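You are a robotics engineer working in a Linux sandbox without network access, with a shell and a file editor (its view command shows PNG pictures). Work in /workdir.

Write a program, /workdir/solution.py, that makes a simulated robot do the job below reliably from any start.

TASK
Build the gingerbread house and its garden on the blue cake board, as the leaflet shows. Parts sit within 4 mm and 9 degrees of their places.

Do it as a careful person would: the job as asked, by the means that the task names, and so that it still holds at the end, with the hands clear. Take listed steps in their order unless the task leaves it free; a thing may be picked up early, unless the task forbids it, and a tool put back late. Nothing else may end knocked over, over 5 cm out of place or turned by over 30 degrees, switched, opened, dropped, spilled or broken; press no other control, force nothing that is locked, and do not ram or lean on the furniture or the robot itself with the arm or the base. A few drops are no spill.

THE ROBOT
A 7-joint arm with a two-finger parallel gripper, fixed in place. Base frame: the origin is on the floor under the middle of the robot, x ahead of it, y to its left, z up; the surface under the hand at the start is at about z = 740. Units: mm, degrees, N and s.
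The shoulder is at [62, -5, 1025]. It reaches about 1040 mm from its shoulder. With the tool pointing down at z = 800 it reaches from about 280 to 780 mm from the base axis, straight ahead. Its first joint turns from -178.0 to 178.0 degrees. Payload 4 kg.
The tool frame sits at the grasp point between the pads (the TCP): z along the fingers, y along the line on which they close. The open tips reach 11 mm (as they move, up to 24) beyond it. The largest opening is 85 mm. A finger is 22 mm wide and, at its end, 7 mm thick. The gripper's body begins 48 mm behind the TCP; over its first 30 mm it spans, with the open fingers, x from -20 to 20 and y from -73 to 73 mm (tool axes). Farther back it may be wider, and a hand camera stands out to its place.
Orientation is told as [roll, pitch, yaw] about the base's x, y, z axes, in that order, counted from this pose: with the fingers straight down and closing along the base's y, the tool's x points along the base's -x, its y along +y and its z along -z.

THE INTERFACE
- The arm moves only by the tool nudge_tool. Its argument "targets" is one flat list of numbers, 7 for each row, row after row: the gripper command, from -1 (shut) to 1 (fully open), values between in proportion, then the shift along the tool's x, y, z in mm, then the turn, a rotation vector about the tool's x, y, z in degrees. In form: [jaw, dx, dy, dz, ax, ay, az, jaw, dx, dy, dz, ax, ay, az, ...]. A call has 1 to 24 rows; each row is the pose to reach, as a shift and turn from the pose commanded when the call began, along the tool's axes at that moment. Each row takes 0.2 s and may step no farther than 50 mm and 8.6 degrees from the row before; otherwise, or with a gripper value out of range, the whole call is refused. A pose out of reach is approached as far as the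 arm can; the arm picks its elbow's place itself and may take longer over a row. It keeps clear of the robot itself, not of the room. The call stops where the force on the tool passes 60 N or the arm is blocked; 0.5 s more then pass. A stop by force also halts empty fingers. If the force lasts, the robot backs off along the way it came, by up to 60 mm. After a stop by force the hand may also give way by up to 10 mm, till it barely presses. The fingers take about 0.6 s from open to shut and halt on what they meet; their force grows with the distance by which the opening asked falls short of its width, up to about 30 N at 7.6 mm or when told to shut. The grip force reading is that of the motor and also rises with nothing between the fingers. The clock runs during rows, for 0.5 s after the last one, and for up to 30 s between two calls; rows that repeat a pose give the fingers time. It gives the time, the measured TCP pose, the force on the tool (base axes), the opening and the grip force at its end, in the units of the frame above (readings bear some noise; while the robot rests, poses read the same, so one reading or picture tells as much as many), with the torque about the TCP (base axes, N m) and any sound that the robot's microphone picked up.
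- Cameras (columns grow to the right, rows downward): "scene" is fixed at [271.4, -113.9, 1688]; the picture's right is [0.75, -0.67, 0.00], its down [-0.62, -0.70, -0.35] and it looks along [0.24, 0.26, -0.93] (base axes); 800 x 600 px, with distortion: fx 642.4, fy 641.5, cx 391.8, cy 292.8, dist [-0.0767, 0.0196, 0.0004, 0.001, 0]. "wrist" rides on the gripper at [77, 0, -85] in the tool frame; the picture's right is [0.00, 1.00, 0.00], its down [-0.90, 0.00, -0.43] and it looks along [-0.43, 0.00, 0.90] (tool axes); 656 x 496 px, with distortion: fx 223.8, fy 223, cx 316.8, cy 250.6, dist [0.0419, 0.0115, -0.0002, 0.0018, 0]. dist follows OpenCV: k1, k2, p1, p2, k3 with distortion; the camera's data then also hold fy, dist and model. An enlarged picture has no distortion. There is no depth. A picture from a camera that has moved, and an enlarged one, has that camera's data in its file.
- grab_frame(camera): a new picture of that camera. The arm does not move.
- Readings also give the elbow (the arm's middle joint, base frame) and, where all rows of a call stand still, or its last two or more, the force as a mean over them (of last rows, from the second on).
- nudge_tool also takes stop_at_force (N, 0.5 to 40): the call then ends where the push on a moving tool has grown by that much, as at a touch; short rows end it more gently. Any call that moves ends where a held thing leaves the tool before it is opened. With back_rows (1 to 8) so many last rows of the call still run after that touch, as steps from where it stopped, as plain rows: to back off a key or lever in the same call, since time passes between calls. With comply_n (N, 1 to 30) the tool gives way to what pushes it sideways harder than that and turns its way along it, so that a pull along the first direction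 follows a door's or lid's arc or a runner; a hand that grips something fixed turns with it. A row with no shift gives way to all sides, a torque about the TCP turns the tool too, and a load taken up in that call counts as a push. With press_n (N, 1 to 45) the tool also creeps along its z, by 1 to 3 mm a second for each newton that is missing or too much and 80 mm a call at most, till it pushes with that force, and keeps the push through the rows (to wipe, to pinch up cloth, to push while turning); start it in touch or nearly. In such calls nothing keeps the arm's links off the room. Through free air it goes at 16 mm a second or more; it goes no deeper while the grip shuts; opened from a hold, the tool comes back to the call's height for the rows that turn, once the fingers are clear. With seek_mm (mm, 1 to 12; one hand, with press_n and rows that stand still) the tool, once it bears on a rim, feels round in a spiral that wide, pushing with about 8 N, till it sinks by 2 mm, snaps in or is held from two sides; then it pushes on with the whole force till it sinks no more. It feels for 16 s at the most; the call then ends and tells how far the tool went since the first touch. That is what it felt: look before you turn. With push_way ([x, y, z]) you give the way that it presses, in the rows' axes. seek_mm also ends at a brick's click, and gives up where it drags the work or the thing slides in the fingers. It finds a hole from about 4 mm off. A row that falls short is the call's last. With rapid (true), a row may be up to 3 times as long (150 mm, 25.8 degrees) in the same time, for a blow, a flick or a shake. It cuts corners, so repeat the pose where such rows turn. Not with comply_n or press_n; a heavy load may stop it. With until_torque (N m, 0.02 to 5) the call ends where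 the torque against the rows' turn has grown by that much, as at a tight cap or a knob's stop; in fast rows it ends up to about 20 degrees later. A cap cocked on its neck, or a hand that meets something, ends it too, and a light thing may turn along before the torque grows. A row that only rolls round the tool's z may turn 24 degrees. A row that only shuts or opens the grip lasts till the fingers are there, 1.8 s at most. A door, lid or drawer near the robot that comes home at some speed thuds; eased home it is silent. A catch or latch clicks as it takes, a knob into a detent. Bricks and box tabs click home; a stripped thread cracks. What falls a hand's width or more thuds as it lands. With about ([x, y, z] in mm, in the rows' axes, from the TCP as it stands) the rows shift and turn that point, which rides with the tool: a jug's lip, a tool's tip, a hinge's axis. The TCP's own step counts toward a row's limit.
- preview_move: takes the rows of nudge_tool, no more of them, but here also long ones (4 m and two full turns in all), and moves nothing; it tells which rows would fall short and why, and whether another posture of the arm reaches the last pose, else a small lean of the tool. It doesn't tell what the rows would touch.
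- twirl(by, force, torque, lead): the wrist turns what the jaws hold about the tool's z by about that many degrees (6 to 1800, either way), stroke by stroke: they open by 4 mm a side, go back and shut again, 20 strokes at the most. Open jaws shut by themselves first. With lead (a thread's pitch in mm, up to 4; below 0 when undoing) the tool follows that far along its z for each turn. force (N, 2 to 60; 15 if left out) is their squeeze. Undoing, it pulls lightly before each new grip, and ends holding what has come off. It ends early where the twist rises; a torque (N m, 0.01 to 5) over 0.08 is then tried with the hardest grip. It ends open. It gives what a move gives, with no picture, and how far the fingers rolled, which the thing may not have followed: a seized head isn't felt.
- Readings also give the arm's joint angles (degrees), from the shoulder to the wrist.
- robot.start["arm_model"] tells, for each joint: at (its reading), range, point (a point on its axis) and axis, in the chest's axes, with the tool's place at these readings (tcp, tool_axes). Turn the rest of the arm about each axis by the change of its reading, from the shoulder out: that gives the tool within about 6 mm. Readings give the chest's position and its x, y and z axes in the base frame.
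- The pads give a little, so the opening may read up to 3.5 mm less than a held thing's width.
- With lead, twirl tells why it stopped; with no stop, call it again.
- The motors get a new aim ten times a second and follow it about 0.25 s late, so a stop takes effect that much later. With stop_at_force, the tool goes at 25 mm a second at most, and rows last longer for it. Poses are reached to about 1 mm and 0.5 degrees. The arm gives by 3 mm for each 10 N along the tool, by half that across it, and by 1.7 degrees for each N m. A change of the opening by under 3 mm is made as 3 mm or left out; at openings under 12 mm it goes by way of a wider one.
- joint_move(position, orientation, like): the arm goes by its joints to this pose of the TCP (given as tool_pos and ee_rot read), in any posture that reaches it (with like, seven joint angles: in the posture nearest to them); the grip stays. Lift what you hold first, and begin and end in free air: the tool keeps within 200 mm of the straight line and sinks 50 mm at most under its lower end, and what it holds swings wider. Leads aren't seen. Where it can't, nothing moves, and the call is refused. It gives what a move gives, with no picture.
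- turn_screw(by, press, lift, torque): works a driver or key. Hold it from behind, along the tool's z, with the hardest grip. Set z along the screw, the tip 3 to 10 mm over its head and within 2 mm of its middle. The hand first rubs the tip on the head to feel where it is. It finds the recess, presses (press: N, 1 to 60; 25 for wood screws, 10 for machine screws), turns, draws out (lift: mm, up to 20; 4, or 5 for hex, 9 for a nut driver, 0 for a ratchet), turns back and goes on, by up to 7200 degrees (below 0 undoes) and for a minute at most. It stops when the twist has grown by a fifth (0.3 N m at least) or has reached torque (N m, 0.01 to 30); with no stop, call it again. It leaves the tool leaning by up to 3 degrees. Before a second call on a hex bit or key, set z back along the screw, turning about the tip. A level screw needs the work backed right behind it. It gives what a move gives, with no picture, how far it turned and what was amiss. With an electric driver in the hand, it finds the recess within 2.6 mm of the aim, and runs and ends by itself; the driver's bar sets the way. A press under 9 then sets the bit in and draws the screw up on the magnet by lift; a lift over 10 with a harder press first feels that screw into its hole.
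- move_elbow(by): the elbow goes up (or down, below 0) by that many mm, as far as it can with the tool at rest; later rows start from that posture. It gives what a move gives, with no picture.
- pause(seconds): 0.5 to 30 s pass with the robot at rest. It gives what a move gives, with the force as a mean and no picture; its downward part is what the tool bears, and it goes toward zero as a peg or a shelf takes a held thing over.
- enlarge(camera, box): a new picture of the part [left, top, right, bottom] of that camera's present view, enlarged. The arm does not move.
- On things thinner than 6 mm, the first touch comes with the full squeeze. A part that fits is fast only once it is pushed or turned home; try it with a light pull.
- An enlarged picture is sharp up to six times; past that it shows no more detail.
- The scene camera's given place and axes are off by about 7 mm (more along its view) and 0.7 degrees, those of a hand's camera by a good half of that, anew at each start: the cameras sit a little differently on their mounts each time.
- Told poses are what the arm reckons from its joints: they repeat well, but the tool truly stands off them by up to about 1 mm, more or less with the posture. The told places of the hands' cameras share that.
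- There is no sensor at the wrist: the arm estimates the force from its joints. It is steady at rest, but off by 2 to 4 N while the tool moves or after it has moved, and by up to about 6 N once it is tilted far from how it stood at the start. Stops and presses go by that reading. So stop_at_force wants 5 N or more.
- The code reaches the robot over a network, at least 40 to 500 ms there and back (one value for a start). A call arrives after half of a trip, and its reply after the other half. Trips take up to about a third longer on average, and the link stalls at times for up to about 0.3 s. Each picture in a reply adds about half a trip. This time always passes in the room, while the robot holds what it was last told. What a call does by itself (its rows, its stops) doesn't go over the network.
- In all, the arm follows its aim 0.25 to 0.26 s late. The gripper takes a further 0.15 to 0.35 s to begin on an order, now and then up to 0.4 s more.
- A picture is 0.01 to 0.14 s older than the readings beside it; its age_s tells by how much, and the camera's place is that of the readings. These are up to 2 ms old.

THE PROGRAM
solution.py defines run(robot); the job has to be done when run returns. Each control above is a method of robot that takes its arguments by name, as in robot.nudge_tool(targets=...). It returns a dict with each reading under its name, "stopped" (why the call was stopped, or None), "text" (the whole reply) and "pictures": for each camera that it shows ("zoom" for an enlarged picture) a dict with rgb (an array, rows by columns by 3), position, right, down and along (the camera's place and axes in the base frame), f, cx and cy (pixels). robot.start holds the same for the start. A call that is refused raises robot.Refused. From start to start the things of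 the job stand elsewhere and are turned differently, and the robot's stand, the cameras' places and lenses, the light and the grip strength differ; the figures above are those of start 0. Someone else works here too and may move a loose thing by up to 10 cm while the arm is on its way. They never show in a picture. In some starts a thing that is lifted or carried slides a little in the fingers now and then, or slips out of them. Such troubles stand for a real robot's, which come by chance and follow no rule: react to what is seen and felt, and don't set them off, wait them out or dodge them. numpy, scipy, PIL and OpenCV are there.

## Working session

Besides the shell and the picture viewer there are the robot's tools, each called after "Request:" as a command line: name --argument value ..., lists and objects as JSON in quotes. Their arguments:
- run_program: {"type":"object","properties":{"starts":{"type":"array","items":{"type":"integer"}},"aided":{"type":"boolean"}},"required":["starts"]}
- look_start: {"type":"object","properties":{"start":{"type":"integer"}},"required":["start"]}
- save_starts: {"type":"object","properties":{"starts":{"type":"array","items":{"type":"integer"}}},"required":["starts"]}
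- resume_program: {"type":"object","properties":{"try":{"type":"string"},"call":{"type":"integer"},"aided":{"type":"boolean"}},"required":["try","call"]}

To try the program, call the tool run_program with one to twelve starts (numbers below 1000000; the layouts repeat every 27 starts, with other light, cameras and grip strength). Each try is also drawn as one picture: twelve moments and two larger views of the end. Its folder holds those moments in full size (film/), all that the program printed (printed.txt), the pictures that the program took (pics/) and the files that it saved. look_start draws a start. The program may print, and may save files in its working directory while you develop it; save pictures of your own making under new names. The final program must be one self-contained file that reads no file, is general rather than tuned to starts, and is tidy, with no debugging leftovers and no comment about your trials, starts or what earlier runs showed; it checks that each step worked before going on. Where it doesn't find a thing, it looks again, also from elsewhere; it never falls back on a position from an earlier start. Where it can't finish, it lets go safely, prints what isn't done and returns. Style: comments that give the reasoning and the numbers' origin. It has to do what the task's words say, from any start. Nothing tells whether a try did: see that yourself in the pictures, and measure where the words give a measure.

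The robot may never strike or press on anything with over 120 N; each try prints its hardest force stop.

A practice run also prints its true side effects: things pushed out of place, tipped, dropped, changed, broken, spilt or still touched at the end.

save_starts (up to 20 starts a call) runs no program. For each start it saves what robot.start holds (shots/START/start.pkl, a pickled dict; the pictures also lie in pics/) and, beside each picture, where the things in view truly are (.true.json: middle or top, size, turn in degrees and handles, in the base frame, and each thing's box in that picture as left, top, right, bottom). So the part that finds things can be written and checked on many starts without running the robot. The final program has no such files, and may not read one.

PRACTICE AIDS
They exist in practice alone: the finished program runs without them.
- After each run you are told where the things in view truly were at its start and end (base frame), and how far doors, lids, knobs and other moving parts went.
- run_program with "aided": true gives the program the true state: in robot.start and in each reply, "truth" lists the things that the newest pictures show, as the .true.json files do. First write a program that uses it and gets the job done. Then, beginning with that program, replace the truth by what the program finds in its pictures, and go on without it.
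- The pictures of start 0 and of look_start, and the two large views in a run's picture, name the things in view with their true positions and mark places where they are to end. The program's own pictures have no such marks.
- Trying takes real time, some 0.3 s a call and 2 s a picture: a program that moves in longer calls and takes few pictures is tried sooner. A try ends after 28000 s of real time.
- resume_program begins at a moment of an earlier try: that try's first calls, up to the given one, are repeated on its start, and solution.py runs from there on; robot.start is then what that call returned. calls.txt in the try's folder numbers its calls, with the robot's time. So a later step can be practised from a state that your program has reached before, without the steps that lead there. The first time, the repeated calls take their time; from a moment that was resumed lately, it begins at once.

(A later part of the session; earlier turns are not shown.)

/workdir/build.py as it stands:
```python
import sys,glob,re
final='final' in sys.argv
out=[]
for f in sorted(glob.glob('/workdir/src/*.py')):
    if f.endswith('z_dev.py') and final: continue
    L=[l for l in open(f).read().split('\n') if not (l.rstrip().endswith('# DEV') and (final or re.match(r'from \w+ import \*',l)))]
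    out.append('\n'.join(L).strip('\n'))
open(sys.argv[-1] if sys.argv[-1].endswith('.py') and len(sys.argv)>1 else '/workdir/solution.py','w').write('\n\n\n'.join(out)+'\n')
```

```bash
cd /workdir; for s in 2018 2019 2020; do echo == $s; awk '{printf "%s:%s:%s ", $1,$2,substr($4,1,3)}' runs/091_start$s/calls.txt | tr ' ' '\n' | sed -n '120,215p' | tr '\n' ' '; echo; ls runs/091_start$s/pics | grep png | tr '\n' ' ' | sed 's/_zoom.png//g'; echo; done; cat runs/091_start2018/pics/150_zoom.json 2>/dev/null | head -30; cat replay.py; cat mosaic.py
```

```text
== 2018
120:295.5:enl 121:298.1:nud 122:298.3:enl 123:300.9:nud 124:302.2:nud 125:304.2:nud 126:304.4:enl 127:307.6:nud 128:307.7:enl 129:312.5:nud 130:312.6:enl 131:316.5:nud 132:319.9:nud 133:320.1:enl 134:329.8:nud 135:329.9:enl 136:332.9:nud 137:333.9:nud 138:334.9:nud 139:335.1:enl 140:336.3:nud 141:337.6:nud 142:339.6:nud 143:343.9:nud 144:344.1:enl 145:346.6:nud 146:346.8:enl 147:349.5:nud 148:349.6:enl 149:358.5:nud 150:358.6:enl 151:361.3:nud 152:361.4:enl 153:365.1:nud 154:365.3:enl 155:371.1:nud 156:371.2:enl 157:373.8:nud 158:373.9:enl 159:376.7:nud 160:377.6:mov 161:377.8:enl 162:387.4:nud 163:387.6:enl 164:390.2:nud 165:390.4:enl 166:393.3:nud 167:393.5:enl 168:399.3:nud 169:399.4:enl 170:402.0:nud 171:402.1:enl 172:405.1:nud 173:406.0:mov 174:406.1:enl 175:415.9:nud 176:416.0:enl 177:418.9:nud 178:419.0:enl 179:422.2:nud 180:422.3:enl 181:428.2:nud 182:428.3:enl 183:431.1:nud 184:431.2:enl 185:434.4:nud 186:435.3:mov 187:435.5:enl 188:445.3:nud 189:445.5:enl 190:447.9:nud 191:448.0:enl 192:450.9:nud 193:451.0:enl 194:456.9:nud 195:457.1:enl 196:459.6:nud 197:459.7:enl 198:462.7:nud 199:463.6:mov 200:463.8:enl 201:473.3:nud 202:473.4:enl 203:476.3:nud 204:476.4:enl 205:479.3:nud 206:479.4:enl 207:485.1:nud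 208:485.3:enl 209:488.0:nud 210:488.1:enl 211:491.3:nud 212:492.2:mov 213:492.5:enl 214:502.1:nud 215:502.2:enl 
000_scene.png 000_wrist.png 008 010 013 016 018 022 029 032 034 037 039 042 049 052 057 059 062 067 069 074 076 079 085 087 093 095 098 104 106 112 114 118 127 129 133 136 138 146 148 152 154 157 160 163 167 172 174 177 179 181 183 186 188 191 193 195 198 200 202 205 208 210 212 214 216 219 222 224 226 228 230 233 236 238 240 242 244 247 250 252 254 256 258 261 264 266 268 270 272 275 
== 2019
120:277.1:enl 121:279.7:nud 122:279.8:enl 123:282.5:nud 124:283.7:nud 125:285.8:nud 126:285.9:enl 127:289.5:nud 128:289.6:enl 129:295.5:nud 130:298.7:nud 131:300.0:mov 132:300.1:enl 133:303.1:nud 134:304.4:nud 135:309.9:nud 136:315.3:nud 137:315.4:enl 138:318.0:nud 139:318.1:enl 140:320.8:nud 141:322.0:nud 142:324.1:nud 143:324.2:enl 144:327.4:nud 145:327.5:enl 146:332.4:nud 147:332.5:enl 148:335.5:nud 149:336.7:nud 150:340.1:nud 151:340.2:enl 152:342.6:nud 153:342.7:enl 154:346.8:nud 155:348.0:nud 156:350.1:nud 157:350.2:enl 158:355.8:nud 159:356.0:enl 160:362.1:nud 161:362.2:enl 162:365.2:nud 163:366.2:nud 164:371.4:nud 165:371.6:enl 166:374.8:nud 167:374.9:enl 168:378.3:nud 169:379.5:nud 170:381.6:nud 171:381.8:enl 172:386.6:nud 173:386.7:enl 174:394.5:nud 175:394.7:enl 176:397.6:nud 177:399.9:nud 178:400.9:nud 179:401.0:enl 180:402.2:nud 181:406.5:nud 182:406.6:enl 183:409.0:nud 184:409.1:enl 185:411.4:nud 186:411.5:enl 187:417.3:nud 188:419.1:nud 189:419.2:enl 190:421.6:nud 191:421.7:enl 192:424.0:nud 193:424.1:enl 194:429.9:nud 195:431.8:nud 196:431.9:enl 197:434.3:nud 198:434.4:enl 199:436.7:nud 200:436.8:enl 201:442.3:nud 202:444.2:nud 203:444.3:enl 204:446.6:nud 205:446.8:enl 206:449.1:nud 207:449.2:enl 208:454.4:nud 209:456.2:nud 210:456.4:enl 211:458.7:nud 212:458.8:enl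 213:461.1:nud 214:461.3:enl 215:466.6:nud 
000_scene.png 000_wrist.png 005 007 009 013 016 020 026 030 033 036 038 041 050 052 057 060 064 069 071 076 078 081 087 089 095 097 100 110 112 118 121 124 131 133 137 140 142 148 150 154 156 161 167 169 173 175 178 182 184 189 191 193 198 200 204 206 209 213 216 218 220 224 226 228 231 233 235 239 241 243 246 248 250 254 256 258 261 263 265 269 271 273 
== 2020
120:292.6:nud 121:296.6:nud 122:296.8:enl 123:299.9:nud 124:301.2:nud 125:304.6:nud 126:307.9:nud 127:308.1:enl 128:310.8:nud 129:310.9:enl 130:313.8:nud 131:315.1:nud 132:317.3:nud 133:317.5:enl 134:320.0:nud 135:320.2:enl 136:325.1:nud 137:325.3:enl 138:328.3:nud 139:329.7:nud 140:333.1:nud 141:336.4:nud 142:336.6:enl 143:338.9:nud 144:339.1:enl 145:343.2:nud 146:344.4:nud 147:346.5:nud 148:346.7:enl 149:351.6:nud 150:351.8:enl 151:358.3:nud 152:362.6:nud 153:362.9:enl 154:365.9:nud 155:367.2:nud 156:371.6:nud 157:371.8:enl 158:375.1:nud 159:375.3:enl 160:378.8:nud 161:380.1:nud 162:382.3:nud 163:382.4:enl 164:385.2:nud 165:385.4:enl 166:392.3:nud 167:392.5:enl 168:395.6:nud 169:396.7:nud 170:400.6:nud 171:400.8:enl 172:403.4:nud 173:403.6:enl 174:406.1:nud 175:406.3:enl 176:408.4:nud 177:410.3:nud 178:410.5:enl 179:411.9:nud 180:415.4:nud 181:415.6:enl 182:418.1:nud 183:418.3:enl 184:421.1:nud 185:421.3:enl 186:426.4:nud 187:428.8:nud 188:429.0:enl 189:431.4:nud 190:431.6:enl 191:434.1:nud 192:434.3:enl 193:438.9:nud 194:440.6:nud 195:440.9:enl 196:443.3:nud 197:443.5:enl 198:446.4:nud 199:446.6:enl 200:451.0:nud 201:453.4:nud 202:453.6:enl 203:456.1:nud 204:456.2:enl 205:458.7:nud 206:458.9:enl 207:463.4:nud 208:465.2:nud 209:465.4:enl 210:467.8:nud 211:468.0:enl 212:470.8:nud 213:471.0:enl 214:475.6:nud 215:478.0:nud 
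000_scene.png 000_wrist.png 005 007 010 013 016 018 024 027 029 032 034 040 049 051 056 059 063 068 070 075 077 081 086 088 094 096 099 103 106 112 114 117 121 123 128 130 133 137 139 144 146 150 155 157 162 164 166 172 174 178 181 184 189 191 195 197 200 204 206 208 211 215 217 219 222 224 226 230 232 234 237 239 241 245 247 249 252 254 256 260 262 264 267 269 271 
import sys,pickle,os,glob,subprocess,importlib.util,traceback,json,numpy as np
def load():
    p='/tmp/sol_%d.py'%os.getpid(); subprocess.run(['python','/workdir/build.py',p]); sp=importlib.util.spec_from_file_location('sol',p); m=importlib.util.module_from_spec(sp); sp.loader.exec_module(m); return m
class End(BaseException): pass
class Replay:
    replay=True
    class Refused(Exception): pass
    def __init__(s,d,limit=10**9):
        s.f=open(d+'/tape.txt'); s.n=0; s.limit=limit
        s.pics=sorted(glob.glob(d+'/pics/*.png'),key=lambda p:int(os.path.basename(p).split('_')[0]))
        st=json.loads(s.f.readline())
        if 'wrist' not in st.get('pictures',{}):
            st.setdefault('pictures',{})['wrist']=json.load(open(next(f for f in s.pics if f.endswith('_wrist.png'))[:-3]+'json'))
        s.start=s.fill(st)
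    def fill(s,r):
        import cv2
        for cam,p in (r.get('pictures') or {}).items():
            f=next((f for f in s.pics if f.endswith('_'+cam+'.png')),None)
            if f is None: raise End('pictures ended')
            s.pics.remove(f)
            for k in ('position','right','down','along','dist'):
                if k in p: p[k]=np.array(p[k])
            p['rgb']=np.ascontiguousarray(cv2.imread(f)[...,::-1])
        return r
    def __getattr__(s,name):
        def call(**kw):
            l=s.f.readline()
            if not l: raise End('tape ended')
            n,r=json.loads(l)
            s.n+=1
            if s.n>s.limit: raise End('limit')
            if n!=name: raise End('diverged at call %d: %s vs %s'%(s.n,name,n))
            if isinstance(r,str): raise s.Refused(r)
            s.m._state['truth']=r.get('truth') or s.m._state.get('truth')
            return s.fill(r)
        return call
def truth(start):
    th=[]
    for c in ('scene','wrist'):
        for t in json.load(open(f'/workdir/shots/{start%27}/pics/000_{c}.true.json'))['things']:
            if not any(u['name']==t['name'] and u['centre']==t['centre'] for u in th): th.append(t)
    return th
def replay(d,show=True,limit=10**9,m=None):
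    m=m or load(); o=d+'/re'; os.makedirs(o,exist_ok=True)
    for f in glob.glob(o+'/*'): os.remove(f)
    m._state.update(dir=o,show=show,n=0)
    Replay.m=m
    try: m.run(Replay(d,limit))
    except End as e: print(e)
    return m
if __name__=='__main__': replay(sys.argv[1].rstrip('/'),limit=int(sys.argv[2]) if len(sys.argv)>2 else 10**9)
import sys,cv2,numpy as np
out=sys.argv[1]; cols=int(sys.argv[2]); w=int(sys.argv[3]); fs=sys.argv[4:]
ims=[]
for f in fs:
    im=cv2.imread(f); h=w*3//4
    s=min(w/im.shape[1],h/im.shape[0]); im=cv2.resize(im,None,fx=s,fy=s,interpolation=cv2.INTER_AREA if s<1 else cv2.INTER_CUBIC)
    c=np.zeros((h,w,3),np.uint8); c[:im.shape[0],:im.shape[1]]=im[:h,:w]
    cv2.putText(c,f.split('/')[-1][:-4],(5,15),0,.5,(0,255,255),1); ims.append(c)
while len(ims)%cols: ims.append(np.zeros_like(ims[0]))
cv2.imwrite(out,np.vstack([np.hstack(ims[i:i+cols]) for i in range(0,len(ims),cols)]))
```

```bash
cd /workdir; cat > dev/picmap.py <<'E'
"""picmap.py run first last: the pictures taken between these calls"""
import sys,glob,os
d=sys.argv[1]; calls=[l.split() for l in open(d+'/calls.txt')]
pics=sorted(glob.glob(d+'/pics/*_zoom.png'),key=lambda p:int(os.path.basename(p).split('_')[0]))
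en=[int(c[0]) for c in calls if c[3]=='enlarge']
print(' '.join(p for n,p in zip(en,pics) if int(sys.argv[2])<=n<=int(sys.argv[3])))
E
python dev/picmap.py runs/091_start2018 122 148;  python mosaic.py /tmp/a.jpg 4 400 $(python dev/picmap.py runs/091_start2018 122 150); python mosaic.py /tmp/b.jpg 4 400 $(python dev/picmap.py runs/091_start2019 171 186);  python mosaic.py /tmp/c.jpg 4 400 $(python dev/picmap.py runs/091_start2020 163 192)
```

```text
runs/091_start2018/pics/148_zoom.png runs/091_start2018/pics/152_zoom.png runs/091_start2018/pics/154_zoom.png runs/091_start2018/pics/157_zoom.png runs/091_start2018/pics/160_zoom.png runs/091_start2018/pics/163_zoom.png runs/091_start2018/pics/167_zoom.png runs/091_start2018/pics/172_zoom.png runs/091_start2018/pics/174_zoom.png runs/091_start2018/pics/177_zoom.png
```

View /tmp/a.jpg

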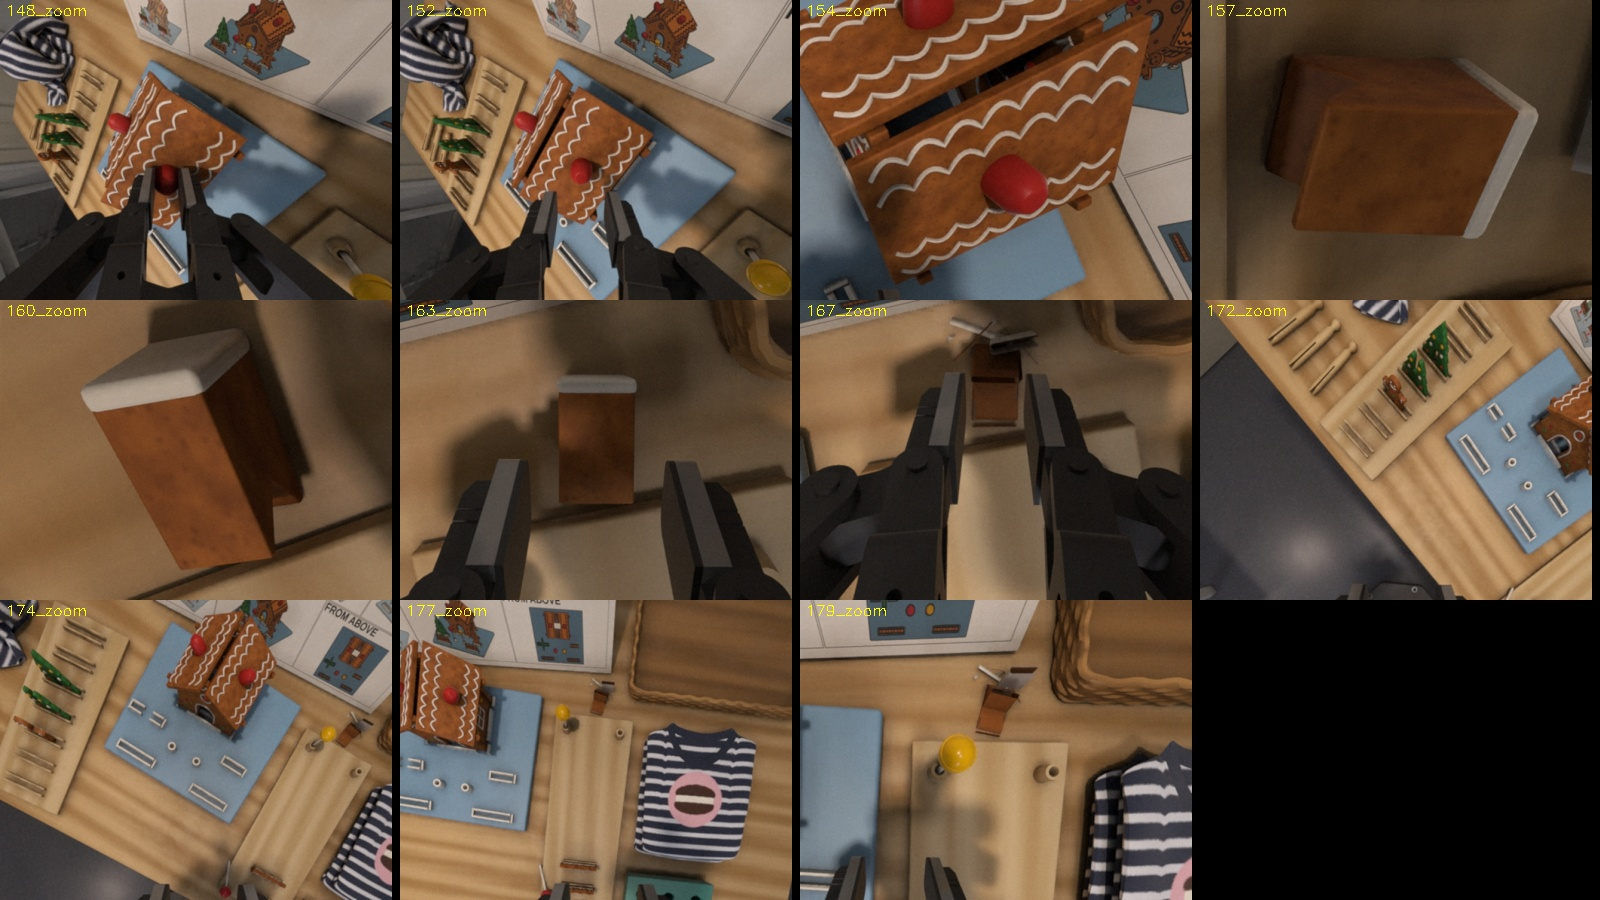

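View /tmp/b.jpg

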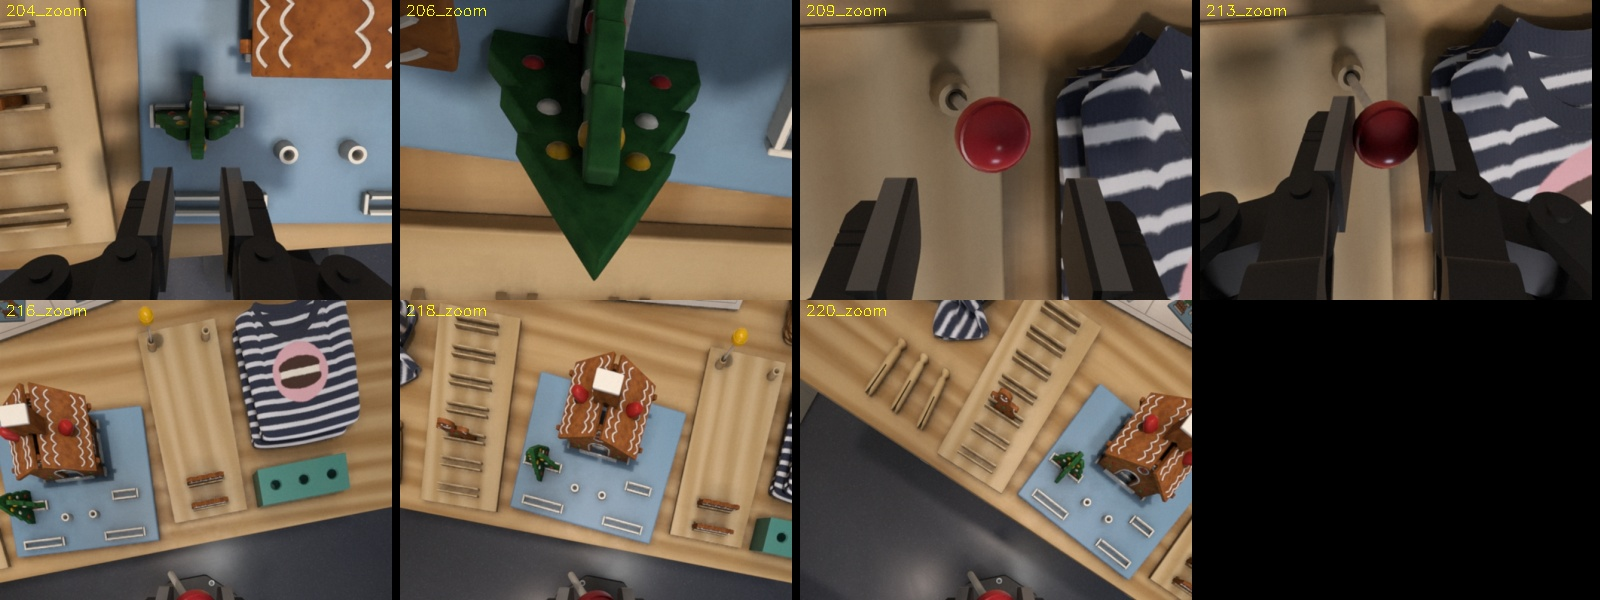

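View /tmp/c.jpg

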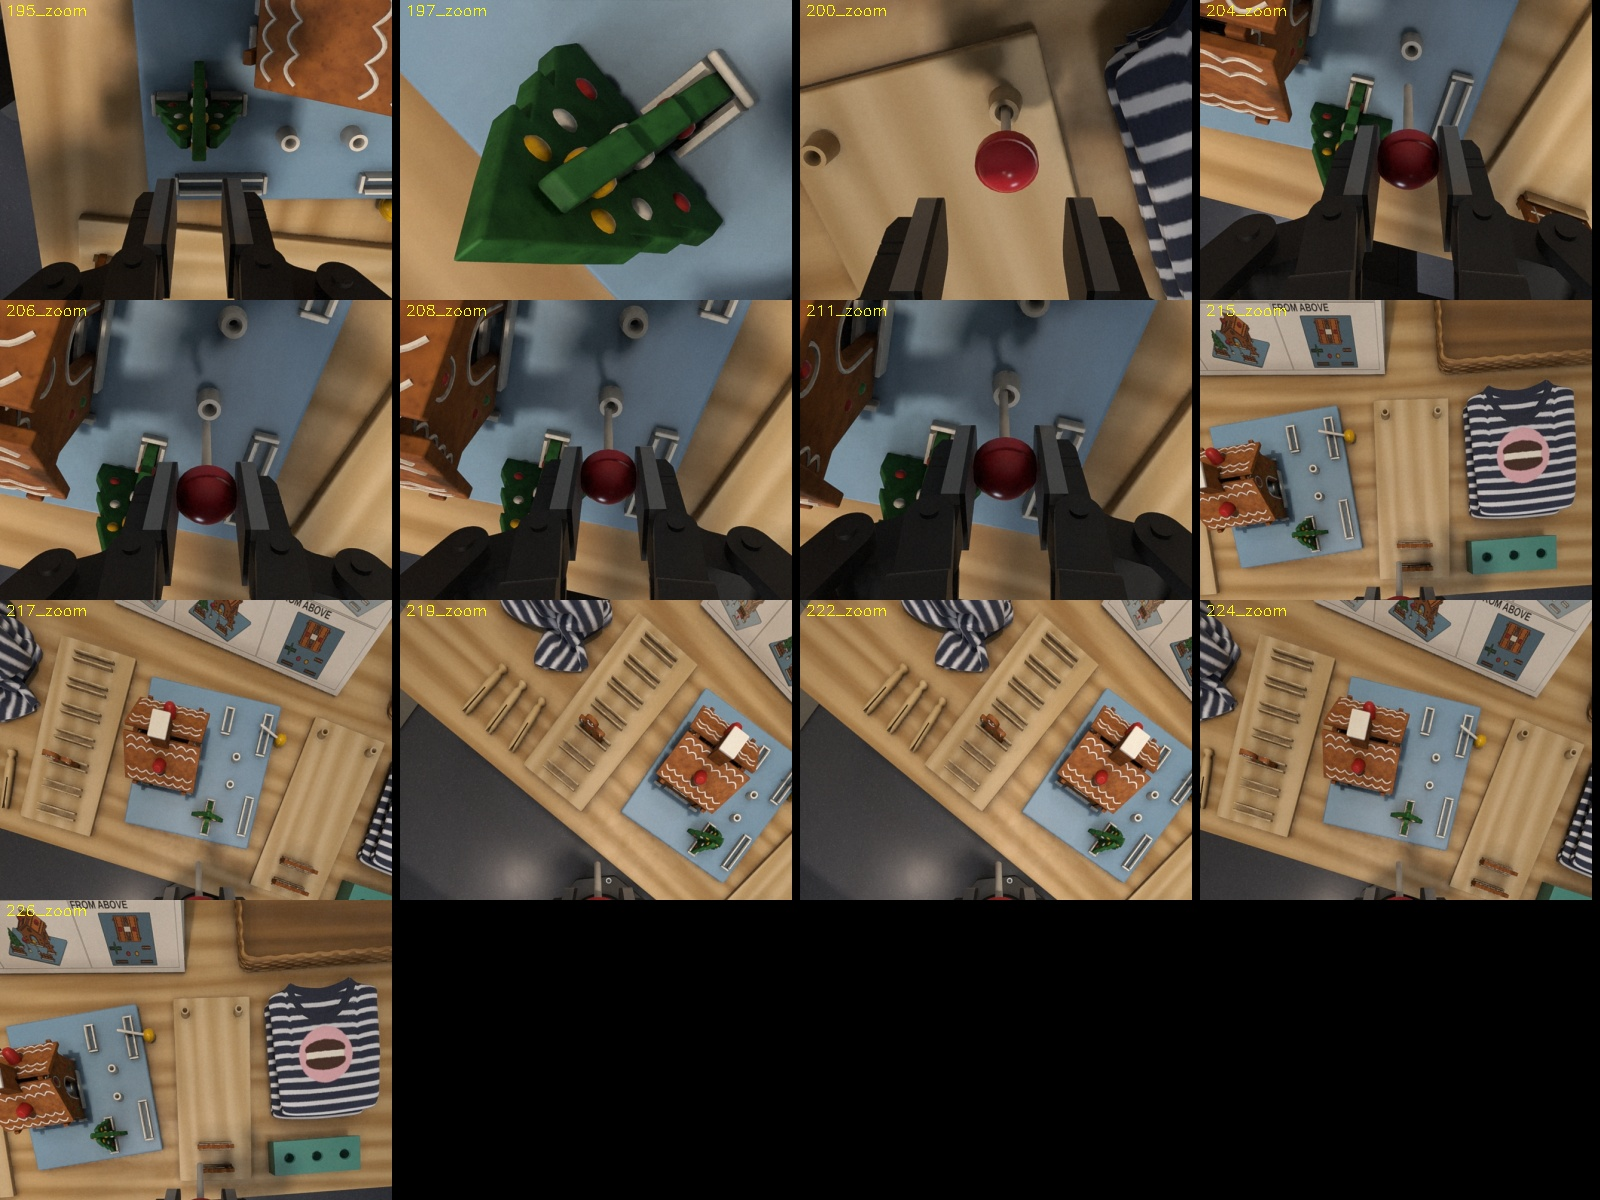

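```bash
cd /workdir; python build.py; md5sum solution.py; grep -n "_state={" solution.py; cat dev/pinches.py | head -40; cat dev/pinch_probe.py | head -60
```

```text
a1507643a8fdc3e00c6af156d5ea4845  solution.py
2491:_t0=time.process_time(); _state={'t':0,'n':0,'dir':'.'}
import glob,re,sys,collections
for d in sorted(glob.glob('/workdir/runs/02[2-9]*')+glob.glob('/workdir/runs/0[3-9]*')):
    try: L=open(d+'/log.txt').read().split('\n')
    except: continue
    seq=[];part=None;out=[]
    for l in L:
        s=l[l.find(']')+2:]
        if s.startswith('plan'): part=s[5:16]
        if s.startswith('pinch 7'): a=s.split(); seq.append('%s:%s/%s'%(a[2].rstrip('0').lstrip('0'),a[3][:3],a[4][:-1]))
        elif seq and not s.startswith('   arm'):
            if len(sys.argv)>1 or float(seq[-1].split('/')[1])>4 or len(seq)<3 or len(seq)>5: print(d[-12:],part,' '.join(seq))
            seq=[]
W=22
def run(robot):
    t=[robot.start['t']]; print('start opening',robot.start['opening'])
    def jaw(o):
        r=robot.nudge_tool(targets=[2 * o / 85 - 1, 0, 0, 0, 0, 0, 0]); r['dt']=r['t']-t[0]; t[0]=r['t']; return r
    for short,n in ((0.9,8),(0.95,8),(1.0,8),(1.1,10),(1.9,6),(1.2,8),(1.3,8),(1.5,8)):
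        out=[]
        for k in range(n):
            a=jaw(W-short); out.append('%.1f/%.1f'%(a['opening'],a['grasp_force'])+('(%.1fs)'%a['dt'] if a['dt']>1.8 else ''))
            if a.get('heard'): print(short,'; '.join(out),a['heard']); return
            jaw(round(W+11))
        print(short,'; '.join(out))
```

Request:
run_program --starts '[2018,2019,2020]' --aided true

```text
start 2018: the program ran to its end; ended at 762 s after 353 calls; force stops 0; side effects: none; picture: runs/092_start2018/film.png
truly, at the start (base frame, mm): blue cake board middle [588.0, 310.0, 754.0], turned -93.0 degrees; gingerbread window gable middle [580.0, 548.0, 803.0], turned -87.0 degrees; gingerbread door gable middle [624.0, 551.0, 803.0], turned -87.0 degrees; gingerbread side piece middle [355.0, 536.0, 781.0], turned -87.0 degrees; gingerbread side piece middle [400.0, 539.0, 781.0], turned -87.0 degrees; gingerbread roof piece middle [478.0, 82.0, 762.0], turned 0.0 degrees; gingerbread roof piece middle [570.0, 82.0, 762.0], turned 0.0 degrees; gingerbread chimney middle [705.0, 79.0, 756.0], turned -11.0 degrees; forked tree half middle [490.0, 543.0, 783.0], turned -87.0 degrees; pointed tree half middle [535.0, 546.0, 793.0], turned -87.0 degrees; gingerbread figure middle [445.0, 541.0, 783.0], turned -87.0 degrees; red lollipop middle [376.0, 143.0, 757.0], turned -68.0 degrees; yellow lollipop middle [649.0, 127.0, 784.0], turned -90.0 degrees; gingerbread fence middle [373.0, 82.0, 766.0], turned -90.0 degrees; gingerbread fence middle [415.0, 82.0, 766.0], turned -90.0 degrees; folded t-shirt middle [563.0, -103.0, 771.0], turned -89.0 degrees
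truly, at the end (base frame, mm): blue cake board middle [588.0, 310.0, 754.0], turned -93.0 degrees; gingerbread window gable middle [679.0, 306.0, 807.0], turned -93.0 degrees; gingerbread door gable middle [601.0, 309.0, 807.0], turned -93.0 degrees; gingerbread roof piece middle [642.0, 344.0, 847.0], turned 88.0 degrees; gingerbread roof piece middle [638.0, 270.0, 847.0], turned 88.0 degrees; gingerbread chimney middle [640.0, 307.0, 875.0], turned -92.0 degrees; forked tree half middle [560.0, 399.0, 787.0], turned -93.0 degrees; pointed tree half middle [560.0, 399.0, 797.0], turned 178.0 degrees; gingerbread figure middle [554.0, 229.0, 787.0], turned -93.0 degrees; red lollipop middle [528.0, 336.0, 788.0], turned 136.0 degrees; yellow lollipop middle [529.0, 289.0, 788.0], turned -108.0 degrees; gingerbread fence middle [494.0, 387.0, 770.0], turned -93.0 degrees; gingerbread fence middle [486.0, 243.0, 770.0], turned -93.0 degrees
All parts are in their places.

start 2019: the program ran to its end; ended at 581 s after 268 calls; force stops 0; side effects: none; picture: runs/092_start2019/film.png
truly, at the start (base frame, mm): blue cake board middle [317.0, 463.0, 754.0], turned -49.0 degrees; gingerbread window gable middle [242.0, 720.0, 803.0], turned -44.0 degrees; gingerbread door gable middle [273.0, 753.0, 803.0], turned -44.0 degrees; gingerbread side piece middle [87.0, 557.0, 781.0], turned -44.0 degrees; gingerbread side piece middle [118.0, 590.0, 781.0], turned -44.0 degrees; gingerbread roof piece middle [492.0, 325.0, 762.0], turned 45.0 degrees; gingerbread roof piece middle [557.0, 390.0, 762.0], turned 45.0 degrees; gingerbread chimney middle [612.0, 446.0, 768.0], turned -45.0 degrees; forked tree half middle [180.0, 655.0,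 783.0], turned -44.0 degrees; pointed tree half middle [211.0, 688.0, 793.0], turned -44.0 degrees; gingerbread figure middle [149.0, 622.0, 783.0], turned -44.0 degrees; red lollipop middle [645.0, 411.0, 784.0], turned -45.0 degrees; yellow lollipop middle [581.0, 479.0, 784.0], turned -45.0 degrees; gingerbread fence middle [418.0, 251.0, 766.0], turned -45.0 degrees; gingerbread fence middle [448.0, 281.0, 766.0], turned -45.0 degrees; flat holder middle [517.0, 350.0, 752.0], turned -45.0 degrees
truly, at the end (base frame, mm): blue cake board middle [317.0, 463.0, 754.0], turned -49.0 degrees; gingerbread window gable middle [386.0, 523.0, 807.0], turned -49.0 degrees; gingerbread door gable middle [327.0, 472.0, 807.0], turned -49.0 degrees; gingerbread roof piece middle [331.0, 525.0, 847.0], turned -49.0 degrees; gingerbread roof piece middle [380.0, 469.0, 847.0], turned 131.0 degrees; gingerbread chimney middle [356.0, 497.0, 875.0], turned 131.0 degrees; forked tree half middle [235.0, 508.0, 787.0], turned -49.0 degrees; pointed tree half middle [235.0, 508.0, 797.0], turned -139.0 degrees; gingerbread figure middle [348.0, 381.0, 787.0], turned -49.0 degrees; red lollipop middle [260.0, 442.0, 788.0], turned -3.0 degrees; yellow lollipop middle [291.0, 409.0, 788.0], turned -34.0 degrees; gingerbread fence middle [196.0, 453.0, 770.0], turned 131.0 degrees; gingerbread fence middle [290.0, 344.0, 770.0], turned 131.0 degrees
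All parts are in their places.

start 2020: the program ran to its end; ended at 656 s after 286 calls; force stops 0; side effects: none; picture: runs/092_start2020/film.png
truly, at the start (base frame, mm): blue cake board middle [528.0, 169.0, 754.0], turned 5.0 degrees; gingerbread window gable middle [595.0, 398.0, 803.0], turned -90.0 degrees; gingerbread door gable middle [640.0, 399.0, 803.0], turned -90.0 degrees; gingerbread side piece middle [370.0, 396.0, 781.0], turned -90.0 degrees; gingerbread side piece middle [415.0, 397.0, 781.0], turned -90.0 degrees; gingerbread roof piece middle [472.0, -59.0, 762.0], turned -3.0 degrees; gingerbread roof piece middle [564.0, -63.0, 762.0], turned -3.0 degrees; gingerbread chimney middle [642.0, -67.0, 768.0], turned -93.0 degrees; forked tree half middle [505.0, 398.0, 783.0], turned -90.0 degrees; pointed tree half middle [550.0, 398.0, 793.0], turned -90.0 degrees; gingerbread figure middle [460.0, 397.0, 783.0], turned -90.0 degrees; red lollipop middle [639.0, -114.0, 784.0], turned -93.0 degrees; yellow lollipop middle [613.0, 65.0, 765.0], turned 6.0 degrees; gingerbread fence middle [367.0, -54.0, 766.0], turned -93.0 degrees; gingerbread fence middle [409.0, -56.0, 766.0], turned -93.0 degrees; dolly peg middle [400.0, 501.0, 747.0], turned -85.0 degrees
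truly, at the end (base frame, mm): blue cake board middle [528.0, 169.0, 754.0], turned 5.0 degrees; gingerbread window gable middle [520.0, 260.0, 807.0], turned -175.0 degrees; gingerbread door gable middle [527.0, 182.0, 807.0], turned -175.0 degrees; gingerbread side piece middle [480.0, 218.0, 785.0], turned -85.0 degrees; gingerbread side piece middle [568.0, 225.0, 785.0], turned -85.0 degrees; gingerbread roof piece middle [486.0, 218.0, 847.0], turned 5.0 degrees; gingerbread roof piece middle [561.0, 224.0, 847.0], turned 5.0 degrees; gingerbread chimney middle [524.0, 221.0, 876.0], turned 5.0 degrees; forked tree half middle [443.0, 129.0, 787.0], turned -175.0 degrees; pointed tree half middle [443.0, 130.0, 797.0], turned -85.0 degrees; gingerbread figure middle [612.0, 146.0, 787.0], turned -175.0 degrees; red lollipop middle [512.0, 109.0, 788.0], turned -55.0 degrees; yellow lollipop middle [557.0, 110.0, 788.0], turned -157.0 degrees; gingerbread fence middle [465.0, 65.0, 770.0], turned 5.0 degrees; gingerbread fence middle [609.0, 78.0, 770.0], turned 5.0 degrees; slotted holder middle [505.0, 398.0, 749.0], turned -90.0 degrees
All parts are in their places.
```

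```bash
cd /workdir; grep -n -A22 -m1 "plan chimney" runs/092_start2018/log.txt | cut -c1-200; echo; grep -h "pinch" runs/092_*/log.txt | cut -c1-80 | awk '{print $3,$4,$5,$6}' | tr '\n' ';'; echo; ls -d runs/07[1-9]* runs/08[0-7]*
```

```text
299:[388/84] plan chimney 12.22 flat holder w 22 tilts 21.97 20.00
300-[399/84]    arm [686.6, 82.0, 811.8] [0.7, 21.8, 169.4] o33.6 g0.0 F[1.1, -1.0, 0.5] q[22, 46, 18, 89, -10, 26, -14]   [-0.32  0.45  0.38 -0.23 -0.16  0.08]
301-[399/84] confirm chimney q1.00/1.00 s0.72 n76 at [685.6  81.3 754.4] ypr [-20.5  88.   -9.5]
302-[399/84] take true-est [-0.9  1.4  1.2] tilt 90/88 yaw -11.0/-20
303-[402/84]    arm [702.5, 78.3, 769.5] [0.7, 21.8, 169.4] o33.6 g0.2 F[-0.3, 0.0, 1.3] q[20, 52, 17, 87, -11, 23, -14]   [-0.09 -0.17  0.34 -0.26 -0.14 -0.23]
304-[403/84]    arm [702.4, 78.2, 769.6] [0.1, 21.9, 169.2] o22.0 g1.0 F[-0.8, -2.0, 0.4] q[20, 52, 16, 87, -11, 22, -14]   [-0.11 -0.02  0.15  0.29 -0.03 -0.02]
305-[403/84] pinch 22 0.90 22.00 1.00
306-[404/84]    arm [702.4, 78.2, 769.6] [0.1, 21.9, 169.2] o32.9 g0.0 F[-0.8, -1.8, 0.5] q[20, 52, 16, 87, -11, 22, -14]   [-0.09 -0.01  0.12  0.27 -0.03 -0.02]
307-[406/84]    arm [702.4, 78.2, 769.6] [0.1, 21.9, 169.2] o22.0 g3.2 F[-0.9, -1.9, 0.5] q[20, 52, 16, 87, -11, 22, -14]   [-0.07 -0.01  0.1   0.25 -0.03 -0.02]
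308-[406/84] pinch 22 0.95 22.00 3.20
309-[411/84]    arm [535.2, 94.2, 808.7] [-0.1, 19.9, -135.0] o22.0 g2.9 F[-1.7, -1.1, 3.0] q[-11, 37, -20, 114, -6, 16, 47]   [ 0.39 -0.18  0.24 -0.12 -0.06 -0.1 ]
310-[411/84] hold q1.00/0.97 s0.64 n59 [ 0.2   0.09  0.06 -0.18 -0.16 -0.06] true-est [-1.7  0.2  0.9] tilt 92/90 yaw 42.0/-102
311-[413/84]    arm [534.5, 94.6, 795.5] [-0.1, 19.9, -135.1] o22.0 g2.6 F[-0.4, -0.1, 0.0] q[-11, 39, -19, 114, -6, 14, 47]   [ 0.23 -0.97  0.64 -0.07 -0.26 -0.1 ]
312-[413/85] hold q1.00/1.00 s0.61 n59 [ 0.19  0.08  0.09 -0.19 -0.11 -0.05] true-est [-1.8  0.3  1.9] tilt 92/90 yaw 42.0/-96
313-[413/85] off by 1.12 0.24
314-[415/85]    arm [534.7, 93.6, 781.7] [-0.1, 19.9, -135.1] o22.0 g2.4 F[0.0, 0.1, 0.4] q[-11, 40, -19, 115, -5, 12, 48]   [-0.01 -0.13 -0.37 -0.07 -0.21 -0.09]
315-[415/85] seated 0.74 0.24
316-[417/85]    arm [534.7, 93.6, 781.8] [-0.1, 19.9, -135.1] o32.9 g0.0 F[0.0, 0.1, 0.6] q[-11, 40, -19, 115, -5, 12, 48]   [ 0.03 -0.11 -0.39 -0.07 -0.2  -0.08]
317-[419/85]    arm [523.9, 82.3, 824.3] [-0.1, 19.9, -135.1] o32.9 g0.1 F[0.5, 1.3, 0.9] q[-14, 34, -21, 115, -6, 18, 48]   [-0.06  0.17 -0.6  -0.06 -0.18 -0.08]
318-[419/85] MOVED gingerbread chimney [535.0, 95.0, 766.0] 51.00 90 pic 61
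319-[423/85]    arm [506.8, 23.9, 861.4] [0.2, -20.2, -60.2] o32.9 g0.0 F[-0.1, -1.3, -1.5] q[7, 30, -13, 110, 40, 43, 71]   [-0.01  0.13 -0.12 -0.13 -0.2   0.19]
320-[423/86] study chimney q0.89/0.73 s0.71 n162 at [522.   81.5 765.7] ypr [ -67.5   90.  -112.5] true-est [-0.3  0.4  0.5] tilt 90/90 yaw 51.0/-68
321-[423/86] left 0.80 0.14 TRUE [ 217.4  -94.  -109.1] tilt 90

7.00 0.75 7.30 0.00;7.00 0.85 7.30 2.10;7.00 0.75 7.30 2.20;7.00 0.75 6.60 3.40;7.00 0.75 7.30 3.30;7.00 0.75 6.60 3.70;7.00 0.75 6.60 4.30;17.70 0.90 17.50 1.70;17.70 0.95 17.50 0.40;17.70 0.95 17.50 2.10;17.70 0.90 17.50 1.10;17.70 0.95 17.50 2.90;22 0.90 22.00 1.00;22 0.95 22.00 3.20;22 0.90 22.00 3.20;7.00 0.75 7.30 3.50;7.00 0.75 7.30 3.00;20.20 2.00 20.60 6.60;22.00 2.00 22.00 5.20;22 2.00 22.00 5.40;7.00 0.75 6.60 1.00;7.00 0.85 6.60 3.10;7.00 0.75 7.30 2.70;7.00 0.75 6.60 4.00;7.00 0.75 7.20 2.10;7.00 0.75 7.20 3.60;7.00 0.75 6.80 4.90;7.00 0.75 7.20 5.60;17.70 0.90 17.50 3.00;17.70 0.90 17.50 4.10;22 0.90 22.00 1.90;7.00 0.75 7.20 4.60;7.00 0.75 6.80 3.80;22.55 2.00 22.40 3.90;22.60 2.00 22.40 5.50;7.00 0.75 7.20 0.10;7.00 0.85 6.80 1.50;7.00 0.95 6.80 3.90;7.00 0.75 6.80 4.40;7.00 0.75 6.80 5.40;7.00 0.75 7.10 1.70;7.00 0.85 7.10 3.70;7.00 0.75 7.10 3.50;7.00 0.75 6.80 4.10;7.00 0.75 6.80 5.10;17.70 0.90 17.70 2.30;17.70 0.90 17.70 1.10;17.70 0.95 17.70 2.80;22 0.90 22.00 2.40;7.00 0.75 7.10 3.90;7.00 0.75 7.10 3.60;22 2.00 22.30 5.60;22.00 2.00 22.00 4.10;22.00 2.00 22.00 14.70;7.00 0.75 7.10 0.10;7.00 0.85 7.10 1.80;7.00 0.75 6.80 2.80;7.00 0.75 6.80 4.00;
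runs/071_start1033
runs/071_start1034
runs/071_start1035
runs/071_start1036
runs/071_start1037
runs/071_start1038
runs/072_start1039
runs/072_start1040
runs/072_start1041
runs/072_start1042
runs/072_start1043
runs/072_start1044
runs/073_start1045
runs/073_start1046
runs/073_start1047
runs/073_start1048
runs/073_start1049
runs/074_start1045
runs/075_start1046
runs/076_start1047
runs/077_start1049
runs/078_start1050
runs/078_start1051
runs/078_start1052
runs/078_start1053
runs/079_start1053
runs/080_start1053
runs/081_start1053
runs/082_start1053
runs/083_start81
runs/084_start99
runs/085_start212
runs/086_start100
runs/087_start58
```

```bash
cd /workdir; for d in runs/07[1-9]* runs/08[0-7]*; do echo "== $d"; cut -c1-260 $d/printed.txt | head -14; done | head -150
```

```text
== runs/071_start1033
All parts are in their places.
== runs/071_start1034
All parts are in their places.
== runs/071_start1035
All parts are in their places.
== runs/071_start1036
All parts are in their places.
== runs/071_start1037
All parts are in their places.
== runs/071_start1038
right roof: it isn't where it was
All parts are in their places.
== runs/072_start1039
right roof: it isn't where it was
All parts are in their places.
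== runs/072_start1040
All parts are in their places.
== runs/072_start1041
All parts are in their places.
== runs/072_start1042
All parts are in their places.
== runs/072_start1043
All parts are in their places.
== runs/072_start1044
All parts are in their places.
== runs/073_start1045
All parts are in their places.
== runs/073_start1046
All parts are in their places.
== runs/073_start1047
right roof: it isn't where it was
All parts are in their places.
== runs/073_start1048
All parts are in their places.
== runs/073_start1049
All parts are in their places.
== runs/074_start1045
('gingerbread fence', -72) 1.8 mm, turn 0, tilt 0
('gingerbread fence', 72) 1.7 mm, turn 0, tilt 0
('gingerbread side piece', -44) 0.3 mm, turn 0, tilt 0
('gingerbread side piece', 44) 0.3 mm, turn 0, tilt 0
('red lollipop', -24) 2.8 mm, turn 0, tilt 5
('yellow lollipop', 24) 3.4 mm, turn 0, tilt 6
== runs/075_start1046
('gingerbread fence', -72) 1.4 mm, turn 0, tilt 0
('gingerbread fence', 72) 0.7 mm, turn 0, tilt 0
('gingerbread side piece', -44) 0.8 mm, turn 0, tilt 0
('gingerbread side piece', 44) 1.4 mm, turn 0, tilt 0
('red lollipop', -24) 0.7 mm, turn 0, tilt 0
('yellow lollipop', 24) 0.2 mm, turn 0, tilt 0
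== runs/076_start1047
('gingerbread fence', -72) 1.2 mm, turn 0, tilt 0
('gingerbread fence', 72) 1.0 mm, turn 0, tilt 0
('gingerbread side piece', -44) 1.8 mm, turn 0, tilt 0
('gingerbread side piece', 44) 1.4 mm, turn 0, tilt 0
('red lollipop', -24) 2.5 mm, turn 0, tilt 5
('yellow lollipop', 24) 2.2 mm, turn 0, tilt 6
== runs/077_start1049
('gingerbread fence', -72) 1.7 mm, turn 0, tilt 0
('gingerbread fence', 72) 0.8 mm, turn 0, tilt 0
('gingerbread side piece', -44) 0.5 mm, turn 0, tilt 0
('gingerbread side piece', 44) 0.5 mm, turn 0, tilt 0
('red lollipop', -24) 1.5 mm, turn 0, tilt 4
('yellow lollipop', 24) 1.3 mm, turn 0, tilt 3
== runs/078_start1050
All parts are in their places.
== runs/078_start1051
All parts are in their places.
== runs/078_start1052
All parts are in their places.
== runs/078_start1053
left roof: the fingers didn't close on it
left roof: it isn't where it was
left roof: it isn't to be seen
left roof: it isn't to be seen
left roof: it isn't to be seen
left roof: it isn't to be seen
left roof: it isn't to be seen
left roof: it isn't to be seen
Stopped: too many setbacks. Not in place: left roof, right roof, chimney, forked tree half, pointed tree half, red lollipop, yellow lollipop, figure, left fence, right fence.
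== runs/079_start1053
start 250.2 [427.2, -68.4, 783.6] [0.3, 0.3, -120.1] open 28.8 grip 0.1 F [-0.4, -0.4, 1.7] None {}
t: 250.2
tool_pos: [427.2, -68.4, 783.6]
ee_rot: [0.3, 0.3, -120.1]
force: [-0.4, -0.4, 1.7]
moment: [0.04, -0.07, -0.04]
opening: 28.8
grasp_force: 0.1
joint angles: [-15.4, 33.9, -6.1, 120.1, 7.4, 26.0, 63.6]
elbow: [283.9, -67.0, 1373.9]
joints allow a turn about the tool's z of: [310.0, -170.0]
chest position: [-0.0, 0.1, 1024.8]
chest axes: [[1.0, 0.0, 0.0], [0.0, 1.0, 0.0], [0.0, 0.0, 1.0]]
[{'name': 'gingerbread roof piece', 'centre': [428.0, -68.0, 762.0], 'size': [69.0, 108.0, 25.0], 'yaw': 0.0, 'tilt': 0, 'foot_top_z': [750.0, 775.0]}, {'name': 'gingerbread roof piece', 'centre': [520.0, -68.0, 762.0], 'size': [69.0, 108.0, 25.0], 'yaw': 0.0,
== runs/080_start1053
{'stopped': None, 'text': 'every row is in reach', 'every row is in reach': '', 'pictures': {}}
Traceback (most recent call last):
  File "solution.py", line 14, in run
    trace(17.7 - short); jaw(29)
    ~~~~~^^^^^^^^^^^^^^
  File "solution.py", line 11, in trace
    out.append('%.1fs %.1f/%.1f' % (r['t'] - t0, r['opening'], r['grasp_force']))
                                    ~^^^^^
KeyError: 't'
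== runs/081_start1053
['stopped', 'text', 'taken', 'pictures']
short 0.70 from 21 1.4s 17.6/1.5 | 2.5s 17.6/2.1 | 3.7s 17.6/1.8 
short 0.70 from 29 1.5s 18.0/2.0 | 2.7s 18.0/2.1 | 3.8s 18.0/2.6 
short 0.70 from 21 1.3s 17.6/2.4 | 2.5s 17.6/2.6 | 3.7s 17.6/1.9 
short 0.70 from 29 1.3s 17.6/2.1 | 2.4s 17.6/2.5 | 3.7s 17.6/2.2 
short 0.80 from 21 1.4s 17.6/2.0 | 2.6s 17.6/2.2 | 3.7s 17.6/1.8 
short 0.80 from 29 1.2s 17.6/2.7 | 2.4s 17.6/2.3 | 3.5s 17.6/2.3 
short 0.80 from 21 1.3s 17.6/2.7 | 2.5s 17.6/2.8 | 3.7s 17.6/2.2 
short 0.80 from 29 1.1s 17.6/2.0 | 2.2s 17.6/2.4 | 3.4s 17.6/1.5 
short 0.90 from 21 1.4s 17.6/2.2 | 2.6s 17.6/1.9 | 3.7s 17.6/2.3 
short 0.90 from 29 1.2s 17.6/1.7 | 2.4s 17.6/2.0 | 3.5s 17.6/2.7 
short 0.90 from 21 1.4s 17.6/1.8 | 2.5s 17.6/1.9 | 3.8s 17.6/2.1 
short 0.90 from 29 1.2s 17.6/2.0 | 2.4s 17.6/1.6 | 3.5s 17.6/2.5 
short 1.00 from 21 1.4s 17.6/2.2 | 2.5s 17.6/2.1 | 3.7s 17.6/2.5 
== runs/082_start1053
0.9 17.6/2.0(1.1s) same 1.4 again 18.0/2.4(1.3s); 17.6/2.0(1.2s) same 2.4 again 17.6/3.1(1.3s); 17.6/2.0(1.3s) same 2.1 again 17.6/2.3(1.2s); 17.6/2.2(1.3s) same 2.0 again 17.6/2.9(1.7s); 17.6/2.6(1.3s) same 2.0 again 17.6/2.0(1.3s); 17.6/2.3(1.4s) same 1.8 ag
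0.7 17.6/2.5(1.3s) same 2.0 again 17.6/2.3(1.2s); 17.6/2.8(1.2s) same 2.3 again 17.6/2.2(1.3s); 17.6/3.1(1.3s) same 2.6 again 17.6/2.0(1.2s); 17.6/2.1(1.7s) same 2.1 again 17.6/2.4(1.3s); 17.6/2.1(1.3s) same 2.4 again 17.6/2.7(1.2s); 17.6/2.2(1.1s) same 2.0 ag
1.9 17.6/3.9(1.2s) same 4.2 again 17.6/3.9(1.1s); 17.6/6.2(1.5s) same 5.6 again 17.6/6.0(1.4s); 17.6/5.3(1.5s) same 6.0 again 17.6/5.5(1.5s); 17.6/6.0(1.2s) same 6.1 again 17.6/6.2(1.2s); 17.6/5.7(1.2s) same 5.8 again 17.6/5.5(1.5s); 17.6/6.0(1.4s) same 5.3 ag
1.1 18.0/2.1(1.1s) same 2.5 again 18.0/8.4(1.0s); 18.0/2.8(1.2s) same 3.4 again 18.0/2.7(1.3s); 17.6/9.2(1.2s) same 3.2 again 18.0/2.3(1.2s); 16.4/0.0(2.5s) crash
== runs/083_start81
start opening 28.9
0.9 17.7/1.6,1.7; 17.7/1.9,1.9; 17.7/1.6,1.9; 17.7/1.9,2.0; 17.7/1.2,2.0; 17.7/2.2,1.6; 17.7/2.1,1.9
0.7 17.7/2.1,1.6; 17.7/1.9,2.1; 17.7/3.0,2.1
0.8 17.7/1.7,1.8; 17.7/2.5,2.0; 17.7/2.1,2.1
1.0 17.7/2.0,2.4; 17.7/2.4,2.3; 17.7/2.0,1.6; 17.7/2.8,2.2; 17.7/1.7,2.1; 17.7/2.0,2.1
1.9 17.7/3.6,3.5; 17.7/8.0,4.4; 17.7/4.3(2.0s),4.0; 17.7/4.7(1.8s),3.9; 17.7/4.1(2.1s),4.0; 17.7/7.4,4.1
0.9 17.7/0.5,0.0; 17.7/1.9,2.0; 17.7/1.8,1.7
== runs/084_start99
start opening 29.1
0.9 17.6/0.9,0.3; 17.6/0.4,2.2; 17.6/1.6,2.1; 17.6/2.3,1.4; 17.6/2.4,2.0; 17.6/1.5,2.1; 17.6/2.6,2.1
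0.7 17.6/0.0,0.0; 17.6/1.8,2.0; 17.6/2.1,1.6
0.8 17.6/2.3,2.5; 17.6/1.9,1.8; 17.6/1.5,2.4
1.0 17.6/1.8,2.1; 17.6/2.3,2.3; 17.6/2.2,2.2; 17.6/1.1,2.3; 17.6/2.7,1.7; 17.6/2.1,2.0
1.9 17.6/3.7,3.5; 17.6/5.5,5.8; 17.6/5.3,5.8; 17.6/5.5,5.7; 17.6/5.6,5.1; 17.6/5.7,4.8
0.9 17.6/1.0,0.8; 17.6/1.5,1.6; 17.6/1.8,1.9
== runs/085_start212
start opening 29.3
0.9 17.5/0.3,0.7; 17.5/1.4,1.5; 17.5/1.5,1.9; 17.5/1.9,1.9; 17.5/1.4,1.6; 17.5/1.9,1.5; 17.5/1.6,2.1
0.7 17.5/0.5,0.1; 17.5/1.6,2.2; 17.5/0.3,0.3
```

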